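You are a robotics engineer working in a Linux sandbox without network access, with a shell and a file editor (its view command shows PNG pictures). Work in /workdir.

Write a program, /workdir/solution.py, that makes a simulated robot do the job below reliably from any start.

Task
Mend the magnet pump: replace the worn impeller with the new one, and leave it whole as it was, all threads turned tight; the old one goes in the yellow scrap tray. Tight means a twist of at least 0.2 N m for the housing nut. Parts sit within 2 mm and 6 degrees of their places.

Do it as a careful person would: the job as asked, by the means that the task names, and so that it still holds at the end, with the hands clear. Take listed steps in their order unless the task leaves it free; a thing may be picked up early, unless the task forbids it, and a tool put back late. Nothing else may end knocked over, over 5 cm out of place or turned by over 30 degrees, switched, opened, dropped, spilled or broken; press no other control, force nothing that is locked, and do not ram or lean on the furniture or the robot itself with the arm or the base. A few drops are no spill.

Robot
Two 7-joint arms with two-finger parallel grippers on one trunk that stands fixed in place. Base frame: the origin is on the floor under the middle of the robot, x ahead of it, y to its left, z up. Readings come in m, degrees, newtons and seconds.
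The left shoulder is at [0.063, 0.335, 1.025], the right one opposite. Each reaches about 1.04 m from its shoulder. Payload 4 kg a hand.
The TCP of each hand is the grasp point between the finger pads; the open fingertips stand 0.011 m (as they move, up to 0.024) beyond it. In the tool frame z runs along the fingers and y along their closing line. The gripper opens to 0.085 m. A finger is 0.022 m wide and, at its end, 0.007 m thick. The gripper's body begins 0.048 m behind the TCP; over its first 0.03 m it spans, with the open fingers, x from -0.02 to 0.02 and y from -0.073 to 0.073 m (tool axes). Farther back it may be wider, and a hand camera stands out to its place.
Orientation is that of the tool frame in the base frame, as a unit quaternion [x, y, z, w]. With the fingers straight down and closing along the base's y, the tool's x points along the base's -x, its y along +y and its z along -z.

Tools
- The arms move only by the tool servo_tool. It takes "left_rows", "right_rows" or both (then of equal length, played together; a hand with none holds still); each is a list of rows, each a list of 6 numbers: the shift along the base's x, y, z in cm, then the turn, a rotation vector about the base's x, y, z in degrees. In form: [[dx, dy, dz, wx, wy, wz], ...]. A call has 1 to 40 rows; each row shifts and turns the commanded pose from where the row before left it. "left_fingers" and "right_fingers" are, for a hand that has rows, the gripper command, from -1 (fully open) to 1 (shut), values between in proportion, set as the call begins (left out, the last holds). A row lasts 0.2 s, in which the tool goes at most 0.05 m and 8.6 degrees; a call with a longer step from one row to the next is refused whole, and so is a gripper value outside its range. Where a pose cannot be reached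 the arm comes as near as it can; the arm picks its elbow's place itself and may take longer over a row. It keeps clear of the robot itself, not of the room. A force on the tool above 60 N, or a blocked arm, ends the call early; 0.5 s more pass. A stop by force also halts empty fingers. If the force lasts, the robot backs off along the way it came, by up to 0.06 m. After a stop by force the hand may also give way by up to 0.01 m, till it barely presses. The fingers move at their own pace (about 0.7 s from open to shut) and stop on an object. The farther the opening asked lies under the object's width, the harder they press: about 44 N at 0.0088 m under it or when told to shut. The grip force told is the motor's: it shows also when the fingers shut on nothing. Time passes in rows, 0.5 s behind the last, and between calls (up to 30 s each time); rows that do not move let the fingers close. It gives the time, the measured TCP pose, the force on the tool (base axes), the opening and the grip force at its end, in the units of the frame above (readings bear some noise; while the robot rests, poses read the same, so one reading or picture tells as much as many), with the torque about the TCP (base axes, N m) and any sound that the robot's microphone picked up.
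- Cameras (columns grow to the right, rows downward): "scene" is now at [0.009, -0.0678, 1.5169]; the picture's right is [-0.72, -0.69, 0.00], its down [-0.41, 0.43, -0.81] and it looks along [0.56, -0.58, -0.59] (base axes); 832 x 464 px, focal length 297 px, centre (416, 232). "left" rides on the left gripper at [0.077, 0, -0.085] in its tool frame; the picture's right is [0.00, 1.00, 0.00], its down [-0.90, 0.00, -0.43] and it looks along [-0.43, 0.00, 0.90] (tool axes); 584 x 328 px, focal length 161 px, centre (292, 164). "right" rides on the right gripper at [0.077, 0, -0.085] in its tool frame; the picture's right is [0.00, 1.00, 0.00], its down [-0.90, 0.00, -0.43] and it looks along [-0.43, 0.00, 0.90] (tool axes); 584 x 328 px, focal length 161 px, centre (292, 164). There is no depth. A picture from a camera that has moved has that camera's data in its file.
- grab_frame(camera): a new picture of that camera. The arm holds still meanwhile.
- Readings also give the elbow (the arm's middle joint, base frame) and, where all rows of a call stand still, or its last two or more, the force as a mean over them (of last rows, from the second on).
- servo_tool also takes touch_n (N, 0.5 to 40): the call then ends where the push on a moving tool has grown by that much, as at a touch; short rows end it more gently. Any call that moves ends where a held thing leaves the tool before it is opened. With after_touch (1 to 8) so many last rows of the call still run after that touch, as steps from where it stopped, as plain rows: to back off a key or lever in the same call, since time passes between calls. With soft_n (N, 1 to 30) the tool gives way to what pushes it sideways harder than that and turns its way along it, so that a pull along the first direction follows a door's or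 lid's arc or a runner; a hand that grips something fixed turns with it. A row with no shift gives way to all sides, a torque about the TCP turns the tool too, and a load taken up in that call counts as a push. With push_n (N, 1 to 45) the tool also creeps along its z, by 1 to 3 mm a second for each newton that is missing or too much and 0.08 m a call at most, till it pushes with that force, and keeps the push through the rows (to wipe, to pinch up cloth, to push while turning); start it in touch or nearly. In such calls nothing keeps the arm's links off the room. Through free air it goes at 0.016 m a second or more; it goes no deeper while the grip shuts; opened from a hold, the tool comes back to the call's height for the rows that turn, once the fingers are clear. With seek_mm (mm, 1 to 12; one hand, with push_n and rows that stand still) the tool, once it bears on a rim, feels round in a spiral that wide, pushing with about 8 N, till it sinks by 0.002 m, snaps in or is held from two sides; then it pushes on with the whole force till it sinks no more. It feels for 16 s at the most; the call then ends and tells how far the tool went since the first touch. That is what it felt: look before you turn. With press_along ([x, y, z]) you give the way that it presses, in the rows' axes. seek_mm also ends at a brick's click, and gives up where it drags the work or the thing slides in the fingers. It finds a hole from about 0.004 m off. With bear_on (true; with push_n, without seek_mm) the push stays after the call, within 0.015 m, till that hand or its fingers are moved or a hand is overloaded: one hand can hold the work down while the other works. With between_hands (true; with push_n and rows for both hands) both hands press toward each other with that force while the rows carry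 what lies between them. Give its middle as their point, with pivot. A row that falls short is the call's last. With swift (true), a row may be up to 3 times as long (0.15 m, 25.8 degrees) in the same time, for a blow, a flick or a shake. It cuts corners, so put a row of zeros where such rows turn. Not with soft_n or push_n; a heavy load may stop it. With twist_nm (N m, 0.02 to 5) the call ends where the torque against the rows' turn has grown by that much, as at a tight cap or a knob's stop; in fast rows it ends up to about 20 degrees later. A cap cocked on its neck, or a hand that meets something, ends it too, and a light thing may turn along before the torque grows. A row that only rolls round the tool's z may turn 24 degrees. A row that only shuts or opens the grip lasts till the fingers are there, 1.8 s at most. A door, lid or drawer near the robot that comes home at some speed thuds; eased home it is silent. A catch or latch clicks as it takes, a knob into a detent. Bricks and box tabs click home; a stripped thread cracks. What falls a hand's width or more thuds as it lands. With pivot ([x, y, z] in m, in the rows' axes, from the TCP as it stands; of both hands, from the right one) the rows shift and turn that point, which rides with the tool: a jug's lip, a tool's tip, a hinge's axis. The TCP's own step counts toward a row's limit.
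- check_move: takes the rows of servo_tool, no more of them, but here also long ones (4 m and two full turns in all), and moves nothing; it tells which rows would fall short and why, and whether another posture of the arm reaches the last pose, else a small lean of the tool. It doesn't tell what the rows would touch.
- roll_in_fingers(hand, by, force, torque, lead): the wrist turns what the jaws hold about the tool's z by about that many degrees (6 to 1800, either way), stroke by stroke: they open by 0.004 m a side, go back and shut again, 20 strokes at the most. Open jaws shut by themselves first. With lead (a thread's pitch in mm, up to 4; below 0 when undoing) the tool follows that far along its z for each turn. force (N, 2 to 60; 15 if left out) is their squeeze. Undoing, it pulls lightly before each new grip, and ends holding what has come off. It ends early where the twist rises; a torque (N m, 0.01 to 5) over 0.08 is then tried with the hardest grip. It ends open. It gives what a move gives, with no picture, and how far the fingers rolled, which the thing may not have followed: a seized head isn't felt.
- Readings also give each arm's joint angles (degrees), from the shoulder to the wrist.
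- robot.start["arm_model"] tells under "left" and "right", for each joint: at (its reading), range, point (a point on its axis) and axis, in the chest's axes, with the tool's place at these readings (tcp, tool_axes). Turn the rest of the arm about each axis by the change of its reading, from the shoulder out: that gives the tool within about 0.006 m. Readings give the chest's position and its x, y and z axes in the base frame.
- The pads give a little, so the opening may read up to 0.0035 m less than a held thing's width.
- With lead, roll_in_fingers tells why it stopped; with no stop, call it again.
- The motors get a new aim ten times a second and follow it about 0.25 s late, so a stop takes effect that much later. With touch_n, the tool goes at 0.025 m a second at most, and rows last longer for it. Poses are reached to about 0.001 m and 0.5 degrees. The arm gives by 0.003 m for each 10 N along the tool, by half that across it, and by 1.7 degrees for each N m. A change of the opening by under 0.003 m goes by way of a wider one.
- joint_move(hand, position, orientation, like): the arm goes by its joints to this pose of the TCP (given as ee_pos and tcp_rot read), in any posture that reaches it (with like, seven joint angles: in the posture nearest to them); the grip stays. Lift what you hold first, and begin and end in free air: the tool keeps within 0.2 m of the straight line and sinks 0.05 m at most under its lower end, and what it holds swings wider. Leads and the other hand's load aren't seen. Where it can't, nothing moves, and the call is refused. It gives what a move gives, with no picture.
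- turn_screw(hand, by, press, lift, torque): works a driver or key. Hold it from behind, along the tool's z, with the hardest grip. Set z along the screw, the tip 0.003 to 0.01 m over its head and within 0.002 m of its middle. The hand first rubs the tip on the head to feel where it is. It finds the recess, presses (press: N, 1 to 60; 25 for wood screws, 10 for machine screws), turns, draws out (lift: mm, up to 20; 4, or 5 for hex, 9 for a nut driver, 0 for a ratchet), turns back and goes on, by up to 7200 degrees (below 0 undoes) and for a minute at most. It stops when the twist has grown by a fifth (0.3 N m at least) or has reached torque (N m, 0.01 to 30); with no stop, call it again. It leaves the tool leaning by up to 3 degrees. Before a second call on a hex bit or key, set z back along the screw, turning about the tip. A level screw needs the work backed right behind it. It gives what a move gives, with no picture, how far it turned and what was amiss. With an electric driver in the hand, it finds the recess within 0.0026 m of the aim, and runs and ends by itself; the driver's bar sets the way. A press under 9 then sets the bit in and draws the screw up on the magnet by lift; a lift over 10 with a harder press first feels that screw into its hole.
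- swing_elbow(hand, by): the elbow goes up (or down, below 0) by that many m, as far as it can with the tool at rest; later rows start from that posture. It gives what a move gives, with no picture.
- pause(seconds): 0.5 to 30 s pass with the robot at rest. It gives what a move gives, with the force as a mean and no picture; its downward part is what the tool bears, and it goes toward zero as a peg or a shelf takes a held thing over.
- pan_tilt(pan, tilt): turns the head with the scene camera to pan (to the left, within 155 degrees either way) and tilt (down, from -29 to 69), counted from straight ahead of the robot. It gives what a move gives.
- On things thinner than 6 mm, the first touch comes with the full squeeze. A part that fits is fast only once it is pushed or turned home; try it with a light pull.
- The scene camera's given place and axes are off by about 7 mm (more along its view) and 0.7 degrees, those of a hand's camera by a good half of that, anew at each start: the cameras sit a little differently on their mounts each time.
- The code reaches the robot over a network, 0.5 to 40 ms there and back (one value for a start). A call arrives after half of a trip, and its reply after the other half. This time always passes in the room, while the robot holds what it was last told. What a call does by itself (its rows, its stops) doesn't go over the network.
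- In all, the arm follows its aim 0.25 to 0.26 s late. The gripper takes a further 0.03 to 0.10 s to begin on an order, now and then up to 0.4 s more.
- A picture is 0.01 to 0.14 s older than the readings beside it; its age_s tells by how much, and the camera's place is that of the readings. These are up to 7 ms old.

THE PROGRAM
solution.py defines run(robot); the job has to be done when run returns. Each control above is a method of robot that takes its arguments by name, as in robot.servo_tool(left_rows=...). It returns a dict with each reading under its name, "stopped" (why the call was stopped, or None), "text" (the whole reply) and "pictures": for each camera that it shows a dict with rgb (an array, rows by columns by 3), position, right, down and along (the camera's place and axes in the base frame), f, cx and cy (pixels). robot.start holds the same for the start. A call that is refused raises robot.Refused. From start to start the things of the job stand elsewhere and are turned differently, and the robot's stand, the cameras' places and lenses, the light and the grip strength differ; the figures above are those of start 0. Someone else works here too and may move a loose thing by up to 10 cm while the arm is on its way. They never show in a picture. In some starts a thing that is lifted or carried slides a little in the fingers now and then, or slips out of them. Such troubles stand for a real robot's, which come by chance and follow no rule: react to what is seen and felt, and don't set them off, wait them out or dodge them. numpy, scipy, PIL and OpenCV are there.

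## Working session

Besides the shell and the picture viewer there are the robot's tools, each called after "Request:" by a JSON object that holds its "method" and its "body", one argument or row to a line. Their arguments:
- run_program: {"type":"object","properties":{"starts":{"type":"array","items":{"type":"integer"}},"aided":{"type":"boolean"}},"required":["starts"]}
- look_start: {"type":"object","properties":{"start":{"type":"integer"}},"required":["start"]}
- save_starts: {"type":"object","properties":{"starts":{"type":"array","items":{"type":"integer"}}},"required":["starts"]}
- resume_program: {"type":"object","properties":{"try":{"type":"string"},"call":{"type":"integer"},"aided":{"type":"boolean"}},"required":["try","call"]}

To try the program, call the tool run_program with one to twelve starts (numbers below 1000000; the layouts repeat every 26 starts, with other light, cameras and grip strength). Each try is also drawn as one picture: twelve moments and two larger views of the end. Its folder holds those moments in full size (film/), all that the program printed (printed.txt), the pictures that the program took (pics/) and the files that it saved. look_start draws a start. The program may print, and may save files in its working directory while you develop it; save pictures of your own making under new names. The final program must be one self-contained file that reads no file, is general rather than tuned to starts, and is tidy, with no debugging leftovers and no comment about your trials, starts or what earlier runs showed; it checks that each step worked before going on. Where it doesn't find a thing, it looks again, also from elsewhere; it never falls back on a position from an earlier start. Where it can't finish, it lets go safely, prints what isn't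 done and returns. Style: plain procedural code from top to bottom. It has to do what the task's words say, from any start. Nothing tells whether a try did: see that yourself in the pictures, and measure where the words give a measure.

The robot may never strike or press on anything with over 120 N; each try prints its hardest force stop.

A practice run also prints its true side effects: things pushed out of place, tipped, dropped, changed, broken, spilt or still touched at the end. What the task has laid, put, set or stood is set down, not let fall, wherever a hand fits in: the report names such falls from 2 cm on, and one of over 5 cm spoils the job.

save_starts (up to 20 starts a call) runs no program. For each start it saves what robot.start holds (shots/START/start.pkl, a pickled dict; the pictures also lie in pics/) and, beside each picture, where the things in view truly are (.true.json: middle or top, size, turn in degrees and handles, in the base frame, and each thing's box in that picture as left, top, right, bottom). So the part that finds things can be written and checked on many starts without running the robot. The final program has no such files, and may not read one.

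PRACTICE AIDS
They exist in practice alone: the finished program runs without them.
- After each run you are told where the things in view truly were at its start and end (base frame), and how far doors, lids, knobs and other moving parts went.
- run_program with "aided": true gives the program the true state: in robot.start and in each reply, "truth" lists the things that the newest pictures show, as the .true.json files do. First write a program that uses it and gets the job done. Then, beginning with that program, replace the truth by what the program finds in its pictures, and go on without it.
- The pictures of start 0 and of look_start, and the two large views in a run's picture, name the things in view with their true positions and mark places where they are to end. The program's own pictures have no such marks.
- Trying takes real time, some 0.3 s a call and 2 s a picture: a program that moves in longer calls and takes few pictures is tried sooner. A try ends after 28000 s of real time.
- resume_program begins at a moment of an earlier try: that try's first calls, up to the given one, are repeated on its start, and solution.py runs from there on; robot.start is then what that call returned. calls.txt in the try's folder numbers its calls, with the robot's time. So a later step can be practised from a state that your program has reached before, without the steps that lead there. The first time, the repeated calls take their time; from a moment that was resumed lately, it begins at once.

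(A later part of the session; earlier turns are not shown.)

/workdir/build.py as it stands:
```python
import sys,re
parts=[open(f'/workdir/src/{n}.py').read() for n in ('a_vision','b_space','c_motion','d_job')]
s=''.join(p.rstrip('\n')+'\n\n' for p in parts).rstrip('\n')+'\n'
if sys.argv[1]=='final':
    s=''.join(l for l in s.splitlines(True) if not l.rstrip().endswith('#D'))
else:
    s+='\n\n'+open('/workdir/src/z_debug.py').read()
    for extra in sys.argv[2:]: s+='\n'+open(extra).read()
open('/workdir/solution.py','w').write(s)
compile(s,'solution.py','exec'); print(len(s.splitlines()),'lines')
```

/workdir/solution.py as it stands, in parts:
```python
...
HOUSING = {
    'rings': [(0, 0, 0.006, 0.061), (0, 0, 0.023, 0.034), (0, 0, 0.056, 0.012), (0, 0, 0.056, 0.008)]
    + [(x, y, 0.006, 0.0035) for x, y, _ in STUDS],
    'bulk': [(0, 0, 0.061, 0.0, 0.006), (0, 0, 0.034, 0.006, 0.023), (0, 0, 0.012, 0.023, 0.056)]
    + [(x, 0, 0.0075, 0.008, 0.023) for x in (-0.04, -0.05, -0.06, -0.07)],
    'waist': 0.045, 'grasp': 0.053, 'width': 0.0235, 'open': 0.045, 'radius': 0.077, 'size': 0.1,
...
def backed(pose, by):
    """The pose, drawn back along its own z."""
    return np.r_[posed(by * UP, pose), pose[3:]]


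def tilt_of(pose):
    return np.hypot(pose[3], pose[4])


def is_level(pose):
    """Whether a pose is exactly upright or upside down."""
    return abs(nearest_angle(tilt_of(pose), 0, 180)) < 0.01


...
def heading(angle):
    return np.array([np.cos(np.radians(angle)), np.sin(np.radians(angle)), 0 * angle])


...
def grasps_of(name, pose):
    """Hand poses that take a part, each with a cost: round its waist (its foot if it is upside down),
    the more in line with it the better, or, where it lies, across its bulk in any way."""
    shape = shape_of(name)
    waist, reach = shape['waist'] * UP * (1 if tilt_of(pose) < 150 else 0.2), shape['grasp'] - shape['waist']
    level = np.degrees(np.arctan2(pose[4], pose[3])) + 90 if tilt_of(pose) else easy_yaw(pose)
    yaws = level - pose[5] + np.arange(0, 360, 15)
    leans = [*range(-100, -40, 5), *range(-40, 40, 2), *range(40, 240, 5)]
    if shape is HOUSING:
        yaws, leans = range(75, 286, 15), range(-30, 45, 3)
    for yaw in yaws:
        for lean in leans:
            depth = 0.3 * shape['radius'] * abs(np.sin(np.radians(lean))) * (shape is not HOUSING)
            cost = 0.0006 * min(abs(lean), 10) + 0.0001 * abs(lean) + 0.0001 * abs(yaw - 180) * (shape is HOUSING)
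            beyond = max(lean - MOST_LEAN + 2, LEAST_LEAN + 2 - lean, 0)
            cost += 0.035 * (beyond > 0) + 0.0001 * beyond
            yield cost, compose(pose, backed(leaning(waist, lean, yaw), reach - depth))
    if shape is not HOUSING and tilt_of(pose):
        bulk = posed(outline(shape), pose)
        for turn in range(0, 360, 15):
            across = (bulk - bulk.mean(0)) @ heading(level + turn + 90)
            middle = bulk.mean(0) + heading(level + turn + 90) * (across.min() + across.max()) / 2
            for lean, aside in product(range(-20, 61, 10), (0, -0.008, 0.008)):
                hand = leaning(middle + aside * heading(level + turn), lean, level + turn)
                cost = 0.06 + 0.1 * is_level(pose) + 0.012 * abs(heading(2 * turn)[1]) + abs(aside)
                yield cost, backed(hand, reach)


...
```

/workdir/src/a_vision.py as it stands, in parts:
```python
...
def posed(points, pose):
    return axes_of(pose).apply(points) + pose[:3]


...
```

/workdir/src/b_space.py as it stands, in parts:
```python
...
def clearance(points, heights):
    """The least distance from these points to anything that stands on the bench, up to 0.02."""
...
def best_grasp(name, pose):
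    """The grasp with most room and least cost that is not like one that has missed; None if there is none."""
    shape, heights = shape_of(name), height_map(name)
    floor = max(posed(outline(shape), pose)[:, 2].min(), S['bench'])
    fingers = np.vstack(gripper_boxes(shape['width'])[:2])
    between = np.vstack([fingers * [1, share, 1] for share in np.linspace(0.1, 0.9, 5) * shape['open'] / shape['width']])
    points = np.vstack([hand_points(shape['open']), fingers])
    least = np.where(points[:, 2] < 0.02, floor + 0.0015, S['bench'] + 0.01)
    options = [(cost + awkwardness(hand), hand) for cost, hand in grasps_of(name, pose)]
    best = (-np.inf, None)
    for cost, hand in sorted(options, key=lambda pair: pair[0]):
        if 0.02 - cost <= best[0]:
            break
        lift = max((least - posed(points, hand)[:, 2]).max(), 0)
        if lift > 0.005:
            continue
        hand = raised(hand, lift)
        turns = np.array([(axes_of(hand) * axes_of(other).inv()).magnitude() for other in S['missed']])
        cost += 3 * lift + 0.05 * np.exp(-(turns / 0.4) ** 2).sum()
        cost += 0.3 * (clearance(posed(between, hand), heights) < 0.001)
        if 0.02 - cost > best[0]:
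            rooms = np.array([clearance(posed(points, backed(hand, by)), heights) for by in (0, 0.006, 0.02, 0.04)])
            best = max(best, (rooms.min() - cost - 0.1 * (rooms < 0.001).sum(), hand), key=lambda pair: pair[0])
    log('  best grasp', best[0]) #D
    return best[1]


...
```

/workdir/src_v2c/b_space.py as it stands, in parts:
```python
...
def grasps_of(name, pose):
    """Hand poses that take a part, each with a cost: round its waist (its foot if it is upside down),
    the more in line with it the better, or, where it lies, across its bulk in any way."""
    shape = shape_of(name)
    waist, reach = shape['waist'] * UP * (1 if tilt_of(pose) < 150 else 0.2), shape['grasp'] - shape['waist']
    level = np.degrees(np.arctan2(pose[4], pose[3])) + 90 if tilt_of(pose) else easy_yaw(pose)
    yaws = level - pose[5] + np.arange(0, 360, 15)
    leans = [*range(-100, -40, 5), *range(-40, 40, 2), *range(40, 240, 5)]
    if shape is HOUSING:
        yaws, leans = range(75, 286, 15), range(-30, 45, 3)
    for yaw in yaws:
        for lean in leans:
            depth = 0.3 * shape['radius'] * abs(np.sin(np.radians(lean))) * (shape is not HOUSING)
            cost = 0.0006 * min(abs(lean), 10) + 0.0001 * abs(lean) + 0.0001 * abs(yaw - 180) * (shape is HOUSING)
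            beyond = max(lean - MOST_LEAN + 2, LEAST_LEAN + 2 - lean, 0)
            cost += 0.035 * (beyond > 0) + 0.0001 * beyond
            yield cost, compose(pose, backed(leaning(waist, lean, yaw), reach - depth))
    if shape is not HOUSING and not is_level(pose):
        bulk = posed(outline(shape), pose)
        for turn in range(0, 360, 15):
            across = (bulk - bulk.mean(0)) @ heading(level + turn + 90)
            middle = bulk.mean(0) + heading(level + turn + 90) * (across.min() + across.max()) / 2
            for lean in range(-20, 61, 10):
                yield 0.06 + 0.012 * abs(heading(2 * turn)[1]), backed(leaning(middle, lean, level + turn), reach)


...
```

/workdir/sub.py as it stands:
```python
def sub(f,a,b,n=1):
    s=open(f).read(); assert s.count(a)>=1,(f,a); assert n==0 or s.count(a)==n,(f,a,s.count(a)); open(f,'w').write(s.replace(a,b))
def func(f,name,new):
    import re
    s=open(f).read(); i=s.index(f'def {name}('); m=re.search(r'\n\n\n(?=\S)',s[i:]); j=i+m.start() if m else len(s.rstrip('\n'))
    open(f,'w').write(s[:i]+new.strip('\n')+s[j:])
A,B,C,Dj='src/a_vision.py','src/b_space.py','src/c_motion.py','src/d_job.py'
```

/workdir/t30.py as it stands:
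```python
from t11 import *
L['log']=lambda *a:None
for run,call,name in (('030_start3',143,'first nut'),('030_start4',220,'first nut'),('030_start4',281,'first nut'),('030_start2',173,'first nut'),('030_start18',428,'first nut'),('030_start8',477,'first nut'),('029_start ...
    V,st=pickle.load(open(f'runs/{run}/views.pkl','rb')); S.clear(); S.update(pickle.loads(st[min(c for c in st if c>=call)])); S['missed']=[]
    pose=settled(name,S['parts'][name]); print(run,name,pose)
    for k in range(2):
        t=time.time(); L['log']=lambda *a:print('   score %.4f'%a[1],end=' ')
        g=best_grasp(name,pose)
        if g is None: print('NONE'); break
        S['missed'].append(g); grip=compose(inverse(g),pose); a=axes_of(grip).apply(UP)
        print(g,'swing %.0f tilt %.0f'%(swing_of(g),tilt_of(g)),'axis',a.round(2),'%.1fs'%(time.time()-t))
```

```bash
cd /workdir; python3 - <<'E'
from sub import *
sub(B,"""for share in np.linspace(0.1, 0.9, 5) * shape['open'] / shape['width']])""","""for share in (1, 0.6, 0.2)])""")
sub(B,"(clearance(posed(between, hand), heights) < 0.001)","(clearance(posed(between, hand), heights) < 0.002)")
E
python3 build.py dev; python3 t30.py; python3 t14.py | cut -c1-170
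```

```text
1608 lines
030_start3 first nut [ 0.769  -0.3796  0.741  87.9564  7.8417 -0.2495]
   score -0.1753 [  0.766   -0.3899   0.7611   0.       0.     110.0947] swing -65 tilt 0 axis [-0.97  0.26  0.03] 2.8s
   score -0.1767 [  0.766   -0.3899   0.7611   0.       0.     290.0947] swing 115 tilt 0 axis [ 0.97 -0.26  0.03] 2.8s
030_start4 first nut [ 0.7661 -0.2413  0.7393 88.6669 -7.8254 20.2362]
   score -0.0791 [  0.7654  -0.2571   0.7579   8.4386 -18.1326 204.9563] swing 19 tilt 20 axis [0.46 0.87 0.19] 3.2s
   score -0.1291 [  0.7654  -0.2571   0.7579   8.4386 -18.1326 204.9563] swing 19 tilt 20 axis [0.46 0.87 0.19] 3.4s
030_start4 first nut [  0.7667  -0.2412   0.7378  84.3424   6.5482 -66.6992]
   score -0.0668 [  0.7725  -0.2555   0.7587   0.7741  -9.97   184.4394] swing -2 tilt 10 axis [-0.02  1.    0.09] 2.5s
   score -0.0857 [  0.7756  -0.261    0.759    0.       0.     154.4394] swing -31 tilt 0 axis [-0.5   0.86  0.09] 2.8s
030_start2 first nut [  0.6064  -0.4366   0.7545 180.       0.     122.9404]
   score -0.1720 [   0.6123   -0.4263    0.7624  -38.9711   22.5    -120.    ] swing 70 tilt 45 axis [-0.71  0.   -0.71] 1.9s
   score -0.1728 [  0.6064  -0.4379   0.7556 -20.       0.      90.    ] swing -79 tilt 20 axis [ 0.34  0.   -0.94] 1.9s
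030_start18 first nut [  0.7914  -0.1145   0.7281  32.6923 -42.2902  -3.855 ]
   score -0.4739 [  0.7853  -0.1226   0.7576   3.86    -9.225  202.7057] swing 7 tilt 10 axis [0.66 0.21 0.72] 14.3s
   score -0.5239 [  0.7853  -0.1226   0.7576   3.86    -9.225  202.7057] swing 7 tilt 10 axis [0.66 0.21 0.72] 14.0s
030_start8 first nut [   0.7253   -0.1052    0.7602  116.8625 -124.66    -68.2456]
   score -0.5856 [  0.7115  -0.0874   0.7557 -44.0854 -23.5898 118.1509] swing -82 tilt 50 axis [ 0.73  0.15 -0.67] 14.5s
   score -0.6356 [  0.7115  -0.0874   0.7557 -44.0854 -23.5898 118.1509] swing -82 tilt 50 axis [ 0.73  0.15 -0.67] 14.4s
029_start21 new impeller [  0.8054  -0.1844   0.742  -15.4325 -63.7136   3.7428]
   score -0.5610 [  0.779   -0.178    0.768   -2.3541  -9.719  166.3842] swing -26 tilt 10 axis [0.82 0.   0.57] 15.4s
   score -0.6110 [  0.779   -0.178    0.768   -2.3541  -9.719  166.3842] swing -26 tilt 10 axis [0.82 0.   0.57] 15.1s
030_start4 new impeller [   0.7225    0.1653    0.7691  180.        0.     -164.8258]
   score -0.1657 [  0.7225   0.1477   0.7536  40.      -0.     270.    ] swing 54 tilt 40 axis [ 0.64 -0.   -0.77] 1.3s
   score -0.1897 [  0.7225   0.1524   0.7496  60.      -0.     270.    ] swing 54 tilt 60 axis [ 0.87 -0.   -0.5 ] 1.3s
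019_start0 new impeller [  0.9138  -0.1407   0.7691 180.       0.     145.4239]
   score -0.0574 [   0.9085   -0.1422    0.7711    7.7646  -28.9778 -165.    ] swing 3 tilt 30 axis [ 0.5  -0.   -0.87] lay lean 0 part tilt 150 17 0.3s
   score -0.0677 [  0.9078  -0.1373   0.7673 -25.     -43.3013 150.    ] swing -43 tilt 50 axis [ 0.77  0.   -0.64] lay lean 0 part tilt 130 17 0.4s
019_start2 new impeller [  0.7383  -0.049    0.7446  23.9738 -72.2188  -5.8987]
   score -0.0468 [  0.7171  -0.056    0.7661   0.       0.     288.3641] swing 86 tilt 0 axis [-0.   -0.97  0.24] lay lean 0 part tilt 76 17 1.3s
   score -0.0470 [  0.7171  -0.056    0.7661   0.       0.     108.3641] swing -94 tilt 0 axis [-0.    0.97  0.24] lay lean 0 part tilt 76 17 1.3s
019_start7 first nut [ 0.6746 -0.1697  0.731  -8.7591 72.5518  6.0158]
   score -0.0547 [  0.6892  -0.168    0.7555   0.       0.     276.884 ] swing 82 tilt 0 axis [0.   0.96 0.29] lay lean 0 part tilt 73 17 2.2s
   score -0.0595 [  0.6884  -0.1614   0.7543 -19.8558  -2.3972 456.884 ] swing -98 tilt 20 axis [-0.1  -0.96  0.27] lay lean 0 part tilt 74 17 2.5s
019_start9 first nut [  0.7542  -0.1453   0.8014 -77.8997 -31.8374   1.2957]
   score -0.0668 [  0.7435  -0.1349   0.8215  12.1002 -15.9243 217.2297] swing 21 tilt 20 axis [-0.28 -0.96  0.01] lay lean 0 part tilt 90 17 1.3s
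   score -0.0832 [ 0.7463 -0.1326  0.8223  7.9047 -6.125  52.2297] swing -144 tilt 10 axis [0.51 0.86 0.01] lay lean 0 part tilt 89 17 1.4s
019_start5 first nut [  0.7302  -0.0436   0.7541 180.       0.     120.2183]
   score -0.0532 [   0.7294   -0.0451    0.7686    4.3301   -2.5    -120.    ] swing 37 tilt 5 axis [ 0.09  0.   -1.  ] lay lean 62 part tilt 123 17 0.4s
   score -0.0554 [  0.724   -0.0374   0.7647 -21.2132 -21.2132 -45.    ] swing 111 tilt 30 axis [-0.5  -0.   -0.87] lay lean 62 part tilt 88 17 0.7s
019_start11 second nut [  0.6545  -0.1612   0.7541 180.       0.      21.9117]
   score -0.0527 [  0.6545  -0.1595   0.7686  -5.      -0.     -90.    ] swing 74 tilt 5 axis [-0.09  0.   -1.  ] lay lean 62 part tilt 113 17 1.6s
   score -0.0573 [ 0.6545 -0.1612  0.769   0.      0.     90.    ] swing -106 tilt 0 axis [-0.  0. -1.] lay lean 62 part tilt 118 17 2.9s
019_start13 third nut [  0.6726  -0.3298   0.7543 180.       0.     162.8051]
   score -0.1643 [  0.6612  -0.3298   0.7563  -0.     -10.     180.    ] swing -0 tilt 10 axis [ 0.17  0.   -0.98] lay lean 0 part tilt 170 17 3.8s
   score -0.1669 [  0.6477  -0.3298   0.7481  -0.     -60.     180.    ] swing -0 tilt 60 axis [ 0.87  0.   -0.5 ] lay lean 0 part tilt 120 17 3.8s
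019_start14 third nut [  0.6784  -0.27     0.7536 180.       0.     -29.5226]
   score -0.1676 [ 0.6784 -0.262   0.7558  0.      0.     90.    ] swing -96 tilt 0 axis [-0. -0. -1.] lay lean 62 part tilt 118 17 4.3s
   score -0.1710 [  0.6784  -0.2654   0.7555  10.      -0.     270.    ] swing 84 tilt 10 axis [ 0.17 -0.   -0.98] lay lean 0 part tilt 170 17 4.1s
019_start15 worn impeller [  0.7416  -0.1732   0.8027 -75.1709  -6.829   -5.4126]
   score -0.0125 [  0.7363  -0.1345   0.82   -14.8119 -14.5272 -90.5716] swing 73 tilt 21 axis [-0.87 -0.    0.5 ] lay lean 60 part tilt 0 17 0.4s
   score -0.0373 [  0.7361  -0.1309   0.8202 -35.0207 -13.4728 -93.2483] swing 70 tilt 38 axis [-0.64  0.    0.77] lay lean 40 part tilt 0 17 0.4s
019_start4 housing [  0.7566  -0.2122   0.7699  34.8163  31.6921 -27.7965]
   score 0.0067 [  0.778   -0.2385   0.8083  13.8388  -5.241  146.5736] swing -41 tilt 15 axis [-0.67 -0.    0.74] lay lean 42 part tilt 0 17 0.1s
   score 0.0027 [   0.7771   -0.2419    0.8062   42.3568  -13.4486 -178.8925] swing -6 tilt 44 axis [-0.67  0.    0.74] lay lean 42 part tilt 0 17 0.2s
019_start4 first nut [  0.7187  -0.0429   0.7307  49.046  -52.2256  20.2959]
   score -0.0535 [   0.7034   -0.0572    0.7536   -2.2966    2.4455 -136.7983] swing 20 tilt 3 axis [ 0.97 -0.    0.26] lay lean 0 part tilt 75 17 2.8s
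   score -0.0541 [  0.7073  -0.0539   0.7556   0.       0.     283.2017] swing 80 tilt 0 axis [ 0.47 -0.82  0.31] lay lean 0 part tilt 72 17 2.5s
019_start4 first nut [ 0.7603 -0.1596  0.7973  0.      0.      0.0347]
   score 0.0044 [  0.759   -0.1596   0.8395  -0.0926  -3.9989 178.6729] swing -15 tilt 4 axis [-0.07 -0.    1.  ] lay lean 4 part tilt 0 17 1.5s
   score 0.0004 [   0.7593   -0.1606    0.8395    2.7622   -2.8932 -136.3271] swing 30 tilt 4 axis [-0.07  0.    1.  ] lay lean 4 part tilt 0 17 1.4s
019_start0 housing [ 0.6883 -0.4064  0.746   7.6567 18.1156 -9.3593]
   score 0.0134 [  0.7036  -0.4132   0.7963   6.1938   9.2255 170.2792] swing -2 tilt 11 axis [-0.16 -0.    0.99] lay lean 9 part tilt 0 17 0.1s
   score 0.0041 [   0.7038   -0.4141    0.7961   12.9273   10.6618 -145.6835] swing 42 tilt 17 axis [-0.16 -0.    0.99] lay lean 9 part tilt 0 17 0.1s
019_start16 housing [ 0.7217 -0.2904  0.773  28.6391  4.4763 16.0679]
   score 0.0181 [   0.7257   -0.3158    0.8194   28.6391    4.4763 -163.9321] swing 15 tilt 29 axis [ 0. -0.  1.] lay lean 0 part tilt 0 17 0.1s
   score 0.0112 [  0.7257  -0.3158   0.8194  28.6391   4.4763 151.0679] swing -30 tilt 29 axis [0. 0. 1.] lay lean 0 part tilt 0 17 0.1s
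```

```bash
cd /workdir; python3 - <<'E'
from sub import *
sub(B,"""                cost = 0.06 + 0.1 * is_level(pose) + 0.012 * abs(heading(2 * turn)[1]) + abs(aside)
                yield cost, backed(hand, reach)""","""                yield 0.06 + 0.012 * abs(heading(2 * turn)[1]) + abs(aside), backed(hand, reach)""")
sub(B,"    if shape is not HOUSING and tilt_of(pose):\n        bulk","    if shape is not HOUSING and not is_level(pose):\n        bulk")
E
python3 build.py dev; python3 t14.py | cut -c1-170 | sed -n 13,24p; python3 build.py final; awk 'length>120' solution.py; python3 -m pyflakes solution.py 2>&1 | head; grep -n "#D\|log(\|truth" solution.py
```

```text
1607 lines
019_start5 first nut [  0.7302  -0.0436   0.7541 180.       0.     120.2183]
   score -0.0532 [   0.7294   -0.0451    0.7686    4.3301   -2.5    -120.    ] swing 37 tilt 5 axis [ 0.09  0.   -1.  ] lay lean 62 part tilt 123 17 0.3s
   score -0.0554 [  0.724   -0.0374   0.7647 -21.2132 -21.2132 -45.    ] swing 111 tilt 30 axis [-0.5  -0.   -0.87] lay lean 62 part tilt 88 17 0.6s
019_start11 second nut [  0.6545  -0.1612   0.7541 180.       0.      21.9117]
   score -0.0527 [  0.6545  -0.1595   0.7686  -5.      -0.     -90.    ] swing 74 tilt 5 axis [-0.09  0.   -1.  ] lay lean 62 part tilt 113 17 1.5s
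   score -0.0573 [ 0.6545 -0.1612  0.769   0.      0.     90.    ] swing -106 tilt 0 axis [-0.  0. -1.] lay lean 62 part tilt 118 17 3.0s
019_start13 third nut [  0.6726  -0.3298   0.7543 180.       0.     162.8051]
   score -0.3686 [  0.6779  -0.3351   0.7659  17.6777  17.6777 135.    ] swing -45 tilt 25 axis [-0.42  0.   -0.91] lay lean 62 part tilt 93 17 3.5s
   score -0.3779 [  0.6692  -0.3264   0.7676 -10.6066 -10.6066 135.    ] swing -45 tilt 15 axis [ 0.26 -0.   -0.97] lay lean 0 part tilt 165 17 4.3s
019_start14 third nut [  0.6784  -0.27     0.7536 180.       0.     -29.5226]
   score -0.1728 [ 0.6784 -0.2748  0.7668 15.     -0.     90.    ] swing -95 tilt 15 axis [-0.26 -0.   -0.97] lay lean 62 part tilt 103 17 2.6s
   score -0.1782 [  0.6784  -0.2748   0.7668  15.       0.     -90.    ] swing 85 tilt 15 axis [ 0.26  0.   -0.97] lay lean 0 part tilt 165 17 2.5s
1541 lines
python3.13: No module named pyflakes
392:    colours = np.log(np.vstack([sample(view['rgb'], project(view, points))[0] for view in views]) + 1)
402:    red, green, blue = np.moveaxis(np.log(rgb + 8), -1, 0)
```

```bash
cd /workdir; cp -r src src_v3; python3 build.py dev
```

```text
1607 lines
```

Request:
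{"method": "run_program", "body": {
  "starts": [112,113,114,115,116,117,118,119,120,121,122,123],
  "aided": true
}}

```text
start 112: the program ran to its end; ended at 1223 s after 610 calls; force stops 0; side effects: none; picture: runs/031_start112/film.png
truly, at the start (base frame, m): new impeller middle [0.608, -0.4, 0.747], turned 77.0 degrees; pump housing middle [0.702, -0.16, 0.813], turned -90.0 degrees; housing nut middle [0.76, -0.16, 0.805], turned -90.0 degrees; housing nut middle [0.693, -0.113, 0.805], turned -90.0 degrees; housing nut middle [0.693, -0.207, 0.805], turned -90.0 degrees; yellow scrap tray top [0.75, -0.35, 0.729], turned -90.0 degrees; crown ring middle [0.575, 0.2, 0.734], turned -90.0 degrees; tailing jaw middle [0.67, 0.205, 0.739], turned -90.0 degrees; line feeder middle [0.59, 0.307, 0.759], turned -90.0 degrees; drive shaft middle [0.59, 0.38, 0.799], turned -90.0 degrees; winch drum middle [0.805, 0.195, 0.765], turned -90.0 degrees
truly, at the end (base frame, m): new impeller middle [0.71, -0.161, 0.779], turned 128.0 degrees; pump housing middle [0.702, -0.16, 0.813], turned -90.0 degrees; housing nut middle [0.76, -0.16, 0.805], turned 42.0 degrees; housing nut middle [0.693, -0.113, 0.805], turned 27.0 degrees; housing nut middle [0.693, -0.207, 0.805], turned 28.0 degrees; worn impeller middle [0.748, -0.348, 0.751], turned -107.0 degrees; yellow scrap tray top [0.75, -0.35, 0.729], turned -90.0 degrees; scrap tray middle [0.75, -0.35, 0.74], turned -90.0 degrees; drive shaft middle [0.59, 0.38, 0.799], turned -90.0 degrees; leaflet middle [1.018, -0.239, 0.858], turned -76.0 degrees; line feeder middle [0.59, 0.307, 0.759], turned -90.0 degrees; gear pin middle [0.59, 0.43, 0.742], turned -90.0 degrees; winch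 parts block middle [0.59, 0.39, 0.748], turned -90.0 degrees
The pump is mended.
t 1219.6 calls 608

start 113: the program ran to its end; ended at 1304 s after 659 calls; force stops 0; side effects: none; picture: runs/031_start113/film.png
truly, at the start (base frame, m): new impeller middle [0.767, -0.29, 0.747], turned 21.0 degrees; pump housing middle [0.702, -0.16, 0.813], turned -90.0 degrees; housing nut middle [0.76, -0.16, 0.805], turned -90.0 degrees; housing nut middle [0.693, -0.113, 0.805], turned -90.0 degrees; housing nut middle [0.693, -0.207, 0.805], turned -90.0 degrees; yellow scrap tray top [0.616, -0.307, 0.729], turned 124.0 degrees; scrap tray middle [0.616, -0.307, 0.74], turned 124.0 degrees; crown ring middle [0.575, 0.2, 0.734], turned -90.0 degrees; tailing jaw middle [0.67, 0.205, 0.739], turned -90.0 degrees; line feeder middle [0.59, 0.307, 0.759], turned -90.0 degrees; drive shaft middle [0.59, 0.38, 0.799], turned -90.0 degrees; winch drum middle [0.805, 0.195, 0.765], turned -90.0 degrees
truly, at the end (base frame, m): new impeller middle [0.709, -0.16, 0.779], turned 48.0 degrees; pump housing middle [0.702, -0.161, 0.813], turned -90.0 degrees; housing nut middle [0.76, -0.16, 0.805], turned 42.0 degrees; housing nut middle [0.693, -0.113, 0.805], turned -3.0 degrees; housing nut middle [0.693, -0.207, 0.805], turned 31.0 degrees; worn impeller middle [0.611, -0.307, 0.751], turned -102.0 degrees; yellow scrap tray top [0.616, -0.307, 0.729], turned 124.0 degrees; scrap tray middle [0.616, -0.307, 0.74], turned 124.0 degrees; drive shaft middle [0.59, 0.38, 0.799], turned -90.0 degrees; line feeder middle [0.59, 0.307, 0.759], turned -90.0 degrees; winch parts block middle [0.59, 0.39, 0.748], turned -90.0 degrees
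Trying again: the second nut slipped out of the fingers.
Trying again: the new impeller is not where it was.
The pump is mended.
t 1301.4 calls 657

start 114: the program ran to its end; ended at 1195 s after 596 calls; force stops 0; side effects: none; picture: runs/031_start114/film.png
truly, at the start (base frame, m): new impeller middle [0.681, -0.056, 0.747], turned -50.0 degrees; pump housing middle [0.702, -0.16, 0.813], turned -90.0 degrees; housing nut middle [0.76, -0.16, 0.805], turned -90.0 degrees; housing nut middle [0.693, -0.113, 0.805], turned -90.0 degrees; housing nut middle [0.693, -0.207, 0.805], turned -90.0 degrees; yellow scrap tray top [0.741, -0.306, 0.729], turned -14.0 degrees; scrap tray middle [0.741, -0.306, 0.74], turned -14.0 degrees
truly, at the end (base frame, m): new impeller middle [0.711, -0.16, 0.779], turned -75.0 degrees; pump housing middle [0.702, -0.16, 0.813], turned -90.0 degrees; housing nut middle [0.76, -0.16, 0.805], turned 30.0 degrees; housing nut middle [0.693, -0.113, 0.805], turned 29.0 degrees; housing nut middle [0.693, -0.207, 0.805], turned 27.0 degrees; worn impeller middle [0.74, -0.306, 0.751], turned -28.0 degrees; yellow scrap tray top [0.741, -0.306, 0.729], turned -14.0 degrees; scrap tray middle [0.741, -0.306, 0.74], turned -14.0 degrees; drive shaft middle [0.59, 0.38, 0.799], turned -90.0 degrees; leaflet middle [0.987, -0.178, 0.858], turned -99.0 degrees; line feeder middle [0.59, 0.307, 0.759], turned -90.0 degrees; winch parts block middle [0.59, 0.39, 0.748], turned -90.0 degrees
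The pump is mended.
t 1191.9 calls 594

start 115: the program ran to its end; ended at 1196 s after 614 calls; force stops 0; side effects: none; picture: runs/031_start115/film.png
truly, at the start (base frame, m): new impeller middle [0.778, -0.139, 0.747], turned 16.0 degrees; pump housing middle [0.702, -0.26, 0.813], turned -90.0 degrees; housing nut middle [0.76, -0.26, 0.805], turned -90.0 degrees; housing nut middle [0.693, -0.213, 0.805], turned -90.0 degrees; housing nut middle [0.693, -0.307, 0.805], turned -90.0 degrees; yellow scrap tray top [0.738, -0.437, 0.729], turned -86.0 degrees; crown ring middle [0.575, 0.1, 0.734], turned -90.0 degrees; line feeder middle [0.59, 0.207, 0.759], turned -90.0 degrees; drive shaft middle [0.59, 0.28, 0.799], turned -90.0 degrees
truly, at the end (base frame, m): new impeller middle [0.709, -0.26, 0.779], turned 23.0 degrees; pump housing middle [0.702, -0.259, 0.813], turned -90.0 degrees; housing nut middle [0.76, -0.26, 0.805], turned 40.0 degrees; housing nut middle [0.693, -0.213, 0.805], turned 16.0 degrees; housing nut middle [0.693, -0.307, 0.805], turned 28.0 degrees; worn impeller middle [0.736, -0.438, 0.751], turned -105.0 degrees; yellow scrap tray top [0.738, -0.437, 0.729], turned -86.0 degrees; scrap tray middle [0.738, -0.437, 0.74], turned -86.0 degrees; drive shaft middle [0.59, 0.28, 0.799], turned -90.0 degrees; leaflet middle [1.004, -0.296, 0.858], turned -78.0 degrees; winch parts block middle [0.59, 0.29, 0.748], turned -90.0 degrees; line feeder middle [0.59, 0.207, 0.759], turned -90.0 degrees
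The pump is mended.
t 1192.6 calls 612

start 116: the program ran to its end; ended at 1157 s after 569 calls; force stops 0; side effects: none; picture: runs/031_start116/film.png
truly, at the start (base frame, m): new impeller middle [0.613, -0.527, 0.747], turned -110.0 degrees; pump housing middle [0.702, -0.26, 0.813], turned -90.0 degrees; housing nut middle [0.76, -0.26, 0.805], turned -90.0 degrees; housing nut middle [0.693, -0.213, 0.805], turned -90.0 degrees; housing nut middle [0.693, -0.307, 0.805], turned -90.0 degrees; yellow scrap tray top [0.75, -0.45, 0.729], turned -90.0 degrees; crown ring middle [0.575, 0.1, 0.734], turned -90.0 degrees; tailing jaw middle [0.67, 0.105, 0.739], turned -90.0 degrees; line feeder middle [0.59, 0.207, 0.759], turned -90.0 degrees; drive shaft middle [0.59, 0.28, 0.799], turned -90.0 degrees; winch drum middle [0.805, 0.095, 0.765], turned -90.0 degrees; winch parts block middle [0.59, 0.29, 0.748], turned -90.0 degrees; scrap tray middle [0.75, -0.45, 0.74], turned -90.0 degrees; gear pin middle [0.59, 0.33, 0.742], turned -90.0 degrees
truly, at the end (base frame, m): new impeller middle [0.709, -0.26, 0.779], turned -39.0 degrees; pump housing middle [0.703, -0.26, 0.813], turned -90.0 degrees; housing nut middle [0.76, -0.26, 0.805], turned 28.0 degrees; housing nut middle [0.693, -0.213, 0.805], turned 27.0 degrees; housing nut middle [0.693, -0.307, 0.805], turned 29.0 degrees; worn impeller middle [0.748, -0.45, 0.751], turned -106.0 degrees; yellow scrap tray top [0.75, -0.45, 0.729], turned -90.0 degrees; scrap tray middle [0.75, -0.45, 0.74], turned -90.0 degrees; drive shaft middle [0.59, 0.28, 0.799], turned -90.0 degrees; leaflet middle [1.04, -0.335, 0.858], turned -86.0 degrees; gear pin middle [0.59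, 0.33, 0.742], turned -90.0 degrees; winch parts block middle [0.59, 0.29, 0.748], turned -90.0 degrees; line feeder middle [0.59, 0.207, 0.759], turned -90.0 degrees
The pump is mended.
t 1153.8 calls 567

start 117: the program ran to its end; ended at 1260 s after 612 calls; force stops 0; side effects: none; picture: runs/031_start117/film.png
truly, at the start (base frame, m): new impeller middle [0.595, -0.137, 0.747], turned -108.0 degrees; pump housing middle [0.702, -0.16, 0.813], turned -90.0 degrees; housing nut middle [0.76, -0.16, 0.805], turned -90.0 degrees; housing nut middle [0.693, -0.113, 0.805], turned -90.0 degrees; housing nut middle [0.693, -0.207, 0.805], turned -90.0 degrees; yellow scrap tray top [0.75, -0.35, 0.729], turned -90.0 degrees; crown ring middle [0.575, 0.2, 0.734], turned -90.0 degrees; line feeder middle [0.59, 0.307, 0.759], turned -90.0 degrees
truly, at the end (base frame, m): new impeller middle [0.71, -0.161, 0.779], turned -88.0 degrees; pump housing middle [0.702, -0.159, 0.813], turned -90.0 degrees; housing nut middle [0.76, -0.16, 0.805], turned 41.0 degrees; housing nut middle [0.693, -0.113, 0.805], turned 23.0 degrees; housing nut middle [0.693, -0.207, 0.805], turned 29.0 degrees; worn impeller middle [0.752, -0.351, 0.751], turned -106.0 degrees; yellow scrap tray top [0.75, -0.35, 0.729], turned -90.0 degrees; scrap tray middle [0.75, -0.35, 0.74], turned -90.0 degrees; leaflet middle [0.939, -0.18, 0.858], turned -94.0 degrees; drive shaft middle [0.59, 0.38, 0.799], turned -90.0 degrees; line feeder middle [0.59, 0.307, 0.759], turned -90.0 degrees; winch parts block middle [0.59, 0.39, 0.748], turned -90.0 degrees
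Trying again: the new impeller slipped out of the fingers.
The pump is mended.
t 1256.7 calls 610

start 118: the program ran to its end; ended at 1212 s after 612 calls; force stops 0; side effects: none; picture: runs/031_start118/film.png
truly, at the start (base frame, m): new impeller middle [0.698, 0.003, 0.747], turned -75.0 degrees; pump housing middle [0.702, -0.16, 0.813], turned -90.0 degrees; housing nut middle [0.76, -0.16, 0.805], turned -90.0 degrees; housing nut middle [0.693, -0.113, 0.805], turned -90.0 degrees; housing nut middle [0.693, -0.207, 0.805], turned -90.0 degrees; yellow scrap tray top [0.713, -0.325, 0.729], turned -4.0 degrees; crown ring middle [0.575, 0.2, 0.734], turned -90.0 degrees; tailing jaw middle [0.67, 0.205, 0.739], turned -90.0 degrees; line feeder middle [0.59, 0.307, 0.759], turned -90.0 degrees; drive shaft middle [0.59, 0.38, 0.799], turned -90.0 degrees
truly, at the end (base frame, m): new impeller middle [0.71, -0.159, 0.779], turned -43.0 degrees; pump housing middle [0.702, -0.159, 0.813], turned -90.0 degrees; housing nut middle [0.76, -0.16, 0.805], turned 11.0 degrees; housing nut middle [0.693, -0.113, 0.805], turned 28.0 degrees; housing nut middle [0.693, -0.207, 0.805], turned 27.0 degrees; worn impeller middle [0.711, -0.325, 0.751], turned 151.0 degrees; yellow scrap tray top [0.713, -0.325, 0.729], turned -4.0 degrees; scrap tray middle [0.713, -0.325, 0.74], turned -4.0 degrees; drive shaft middle [0.59, 0.38, 0.799], turned -90.0 degrees; line feeder middle [0.59, 0.307, 0.759], turned -90.0 degrees; gear pin middle [0.59, 0.43, 0.742], turned -90.0 degrees; winch parts block middle [0.59, 0.39, 0.748], turned -90.0 degrees
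The pump is mended.
t 1209.1 calls 610

start 119: the program ran to its end; ended at 1243 s after 591 calls; force stops 0; side effects: none; picture: runs/031_start119/film.png
truly, at the start (base frame, m): new impeller middle [0.624, -0.331, 0.747], turned -170.0 degrees; pump housing middle [0.702, -0.16, 0.813], turned -90.0 degrees; housing nut middle [0.76, -0.16, 0.805], turned -90.0 degrees; housing nut middle [0.693, -0.113, 0.805], turned -90.0 degrees; housing nut middle [0.693, -0.207, 0.805], turned -90.0 degrees; yellow scrap tray top [0.761, -0.318, 0.729], turned -107.0 degrees; crown ring middle [0.575, 0.2, 0.734], turned -90.0 degrees; line feeder middle [0.59, 0.307, 0.759], turned -90.0 degrees; tailing jaw middle [0.67, 0.205, 0.739], turned -90.0 degrees; drive shaft middle [0.59, 0.38, 0.799], turned -90.0 degrees; winch parts block middle [0.59, 0.39, 0.748], turned -90.0 degrees
truly, at the end (base frame, m): new impeller middle [0.71, -0.16, 0.779], turned -124.0 degrees; pump housing middle [0.702, -0.159, 0.813], turned -90.0 degrees; housing nut middle [0.76, -0.16, 0.805], turned 42.0 degrees; housing nut middle [0.693, -0.113, 0.805], turned 143.0 degrees; housing nut middle [0.693, -0.207, 0.805], turned 36.0 degrees; worn impeller middle [0.76, -0.317, 0.751], turned -119.0 degrees; yellow scrap tray top [0.761, -0.318, 0.729], turned -107.0 degrees; scrap tray middle [0.761, -0.318, 0.74], turned -107.0 degrees; leaflet middle [0.987, -0.275, 0.858], turned -87.0 degrees; drive shaft middle [0.59, 0.38, 0.799], turned -90.0 degrees; line feeder middle [0.59, 0.307, 0.759], turned -90.0 degrees; gear pin middle [0.59, 0.43, 0.742], turned -90.0 degrees; winch parts block middle [0.59, 0.39, 0.748], turned -90.0 degrees
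Trying again: the second nut slipped out of the fingers.
The pump is mended.
t 1239.7 calls 589

start 120: the program ran to its end; ended at 1167 s after 582 calls; force stops 0; side effects: none; picture: runs/031_start120/film.png
truly, at the start (base frame, m): new impeller middle [0.568, -0.232, 0.747], turned -78.0 degrees; pump housing middle [0.702, -0.21, 0.813], turned -90.0 degrees; housing nut middle [0.76, -0.21, 0.805], turned -90.0 degrees; housing nut middle [0.693, -0.163, 0.805], turned -90.0 degrees; housing nut middle [0.693, -0.257, 0.805], turned -90.0 degrees; yellow scrap tray top [0.63, -0.447, 0.729], turned -24.0 degrees; scrap tray middle [0.63, -0.447, 0.74], turned -24.0 degrees; crown ring middle [0.575, 0.15, 0.734], turned -90.0 degrees; line feeder middle [0.59, 0.257, 0.759], turned -90.0 degrees
truly, at the end (base frame, m): new impeller middle [0.71, -0.21, 0.779], turned -33.0 degrees; pump housing middle [0.702, -0.209, 0.813], turned -90.0 degrees; housing nut middle [0.76, -0.21, 0.805], turned 26.0 degrees; housing nut middle [0.693, -0.163, 0.805], turned 20.0 degrees; housing nut middle [0.693, -0.257, 0.805], turned 28.0 degrees; worn impeller middle [0.629, -0.446, 0.751], turned -82.0 degrees; yellow scrap tray top [0.63, -0.447, 0.729], turned -24.0 degrees; scrap tray middle [0.63, -0.447, 0.74], turned -24.0 degrees; drive shaft middle [0.59, 0.33, 0.799], turned -90.0 degrees; line feeder middle [0.59, 0.257, 0.759], turned -90.0 degrees; winch parts block middle [0.59, 0.34, 0.748], turned -90.0 degrees
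The pump is mended.
t 1164.2 calls 580

start 121: the program ran to its end; ended at 1240 s after 617 calls; force stops 0; side effects: none; picture: runs/031_start121/film.png
truly, at the start (base frame, m): new impeller middle [0.622, -0.361, 0.747], turned 24.0 degrees; pump housing middle [0.702, -0.16, 0.813], turned -90.0 degrees; housing nut middle [0.76, -0.16, 0.805], turned -90.0 degrees; housing nut middle [0.693, -0.113, 0.805], turned -90.0 degrees; housing nut middle [0.693, -0.207, 0.805], turned -90.0 degrees; yellow scrap tray top [0.75, -0.35, 0.729], turned -90.0 degrees; crown ring middle [0.575, 0.2, 0.734], turned -90.0 degrees; tailing jaw middle [0.67, 0.205, 0.739], turned -90.0 degrees; line feeder middle [0.59, 0.307, 0.759], turned -90.0 degrees
truly, at the end (base frame, m): new impeller middle [0.711, -0.16, 0.779], turned 87.0 degrees; pump housing middle [0.702, -0.161, 0.813], turned -90.0 degrees; housing nut middle [0.76, -0.16, 0.805], turned 42.0 degrees; housing nut middle [0.693, -0.113, 0.805], turned 25.0 degrees; housing nut middle [0.693, -0.207, 0.805], turned 30.0 degrees; worn impeller middle [0.748, -0.351, 0.751], turned -77.0 degrees; yellow scrap tray top [0.75, -0.35, 0.729], turned -90.0 degrees; scrap tray middle [0.75, -0.35, 0.74], turned -90.0 degrees; drive shaft middle [0.59, 0.38, 0.799], turned -90.0 degrees; leaflet middle [0.976, -0.154, 0.858], turned -92.0 degrees; line feeder middle [0.59, 0.307, 0.759], turned -90.0 degrees; winch parts block middle [0.59, 0.39, 0.748], turned -90.0 degrees
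The pump is mended.
t 1236.9 calls 615

start 122: the program ran to its end; ended at 1611 s after 859 calls; force stops 0; side effects: none; picture: runs/031_start122/film.png
truly, at the start (base frame, m): new impeller middle [0.587, -0.235, 0.747], turned 27.0 degrees; pump housing middle [0.702, -0.16, 0.813], turned -90.0 degrees; housing nut middle [0.76, -0.16, 0.805], turned -90.0 degrees; housing nut middle [0.693, -0.113, 0.805], turned -90.0 degrees; housing nut middle [0.693, -0.207, 0.805], turned -90.0 degrees; yellow scrap tray top [0.646, -0.382, 0.729], turned -112.0 degrees; crown ring middle [0.575, 0.2, 0.734], turned -90.0 degrees; tailing jaw middle [0.67, 0.205, 0.739], turned -90.0 degrees; line feeder middle [0.59, 0.307, 0.759], turned -90.0 degrees; drive shaft middle [0.59, 0.38, 0.799], turned -90.0 degrees; winch drum middle [0.805, 0.195, 0.765], turned -90.0 degrees; scrap tray middle [0.646, -0.382, 0.74], turned -112.0 degrees; winch parts block middle [0.59, 0.39, 0.748], turned -90.0 degrees
truly, at the end (base frame, m): new impeller middle [0.709, -0.16, 0.779], turned 76.0 degrees; pump housing middle [0.701, -0.16, 0.813], turned -90.0 degrees; housing nut middle [0.76, -0.16, 0.805], turned -54.0 degrees; housing nut middle [0.693, -0.113, 0.805], turned 16.0 degrees; housing nut middle [0.693, -0.207, 0.805], turned -54.0 degrees; worn impeller middle [0.643, -0.382, 0.751], turned -95.0 degrees; yellow scrap tray top [0.645, -0.382, 0.729], turned -112.0 degrees; scrap tray middle [0.645, -0.382, 0.74], turned -112.0 degrees; drive shaft middle [0.59, 0.38, 0.799], turned -90.0 degrees; line feeder middle [0.59, 0.307, 0.759], turned -90.0 degrees; gear pin middle [0.59, 0.43, 0.742], turned -90.0 degrees; winch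 parts block middle [0.59, 0.39, 0.748], turned -90.0 degrees
Trying again: the housing slipped out of the fingers.
Trying again: the first nut is not where it was.
Trying again: the third nut slipped out of the fingers.
The pump is mended.
t 1608.3 calls 857

start 123: the program ran to its end; ended at 1177 s after 580 calls; force stops 0; side effects: none; picture: runs/031_start123/film.png
truly, at the start (base frame, m): new impeller middle [0.568, -0.286, 0.747], turned -93.0 degrees; pump housing middle [0.702, -0.26, 0.813], turned -90.0 degrees; housing nut middle [0.76, -0.26, 0.805], turned -90.0 degrees; housing nut middle [0.693, -0.213, 0.805], turned -90.0 degrees; housing nut middle [0.693, -0.307, 0.805], turned -90.0 degrees; yellow scrap tray top [0.622, -0.51, 0.729], turned -87.0 degrees; line feeder middle [0.59, 0.207, 0.759], turned -90.0 degrees; crown ring middle [0.575, 0.1, 0.734], turned -90.0 degrees; drive shaft middle [0.59, 0.28, 0.799], turned -90.0 degrees; tailing jaw middle [0.67, 0.105, 0.739], turned -90.0 degrees; scrap tray middle [0.622, -0.51, 0.74], turned -87.0 degrees; winch drum middle [0.805, 0.095, 0.765], turned -90.0 degrees; winch parts block middle [0.59, 0.29, 0.748], turned -90.0 degrees
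truly, at the end (base frame, m): new impeller middle [0.711, -0.259, 0.779], turned -48.0 degrees; pump housing middle [0.703, -0.261, 0.813], turned -90.0 degrees; housing nut middle [0.76, -0.26, 0.805], turned 29.0 degrees; housing nut middle [0.693, -0.213, 0.805], turned 9.0 degrees; housing nut middle [0.693, -0.307, 0.805], turned 30.0 degrees; worn impeller middle [0.617, -0.509, 0.751], turned -114.0 degrees; yellow scrap tray top [0.622, -0.51, 0.729], turned -87.0 degrees; scrap tray middle [0.622, -0.51, 0.74], turned -87.0 degrees; drive shaft middle [0.59, 0.28, 0.799], turned -90.0 degrees; winch parts block middle [0.59, 0.29, 0.748], turned -90.0 degrees; line feeder middle [0.59, 0.207, 0.759], turned -90.0 degrees
The pump is mended.
t 1173.6 calls 578
```

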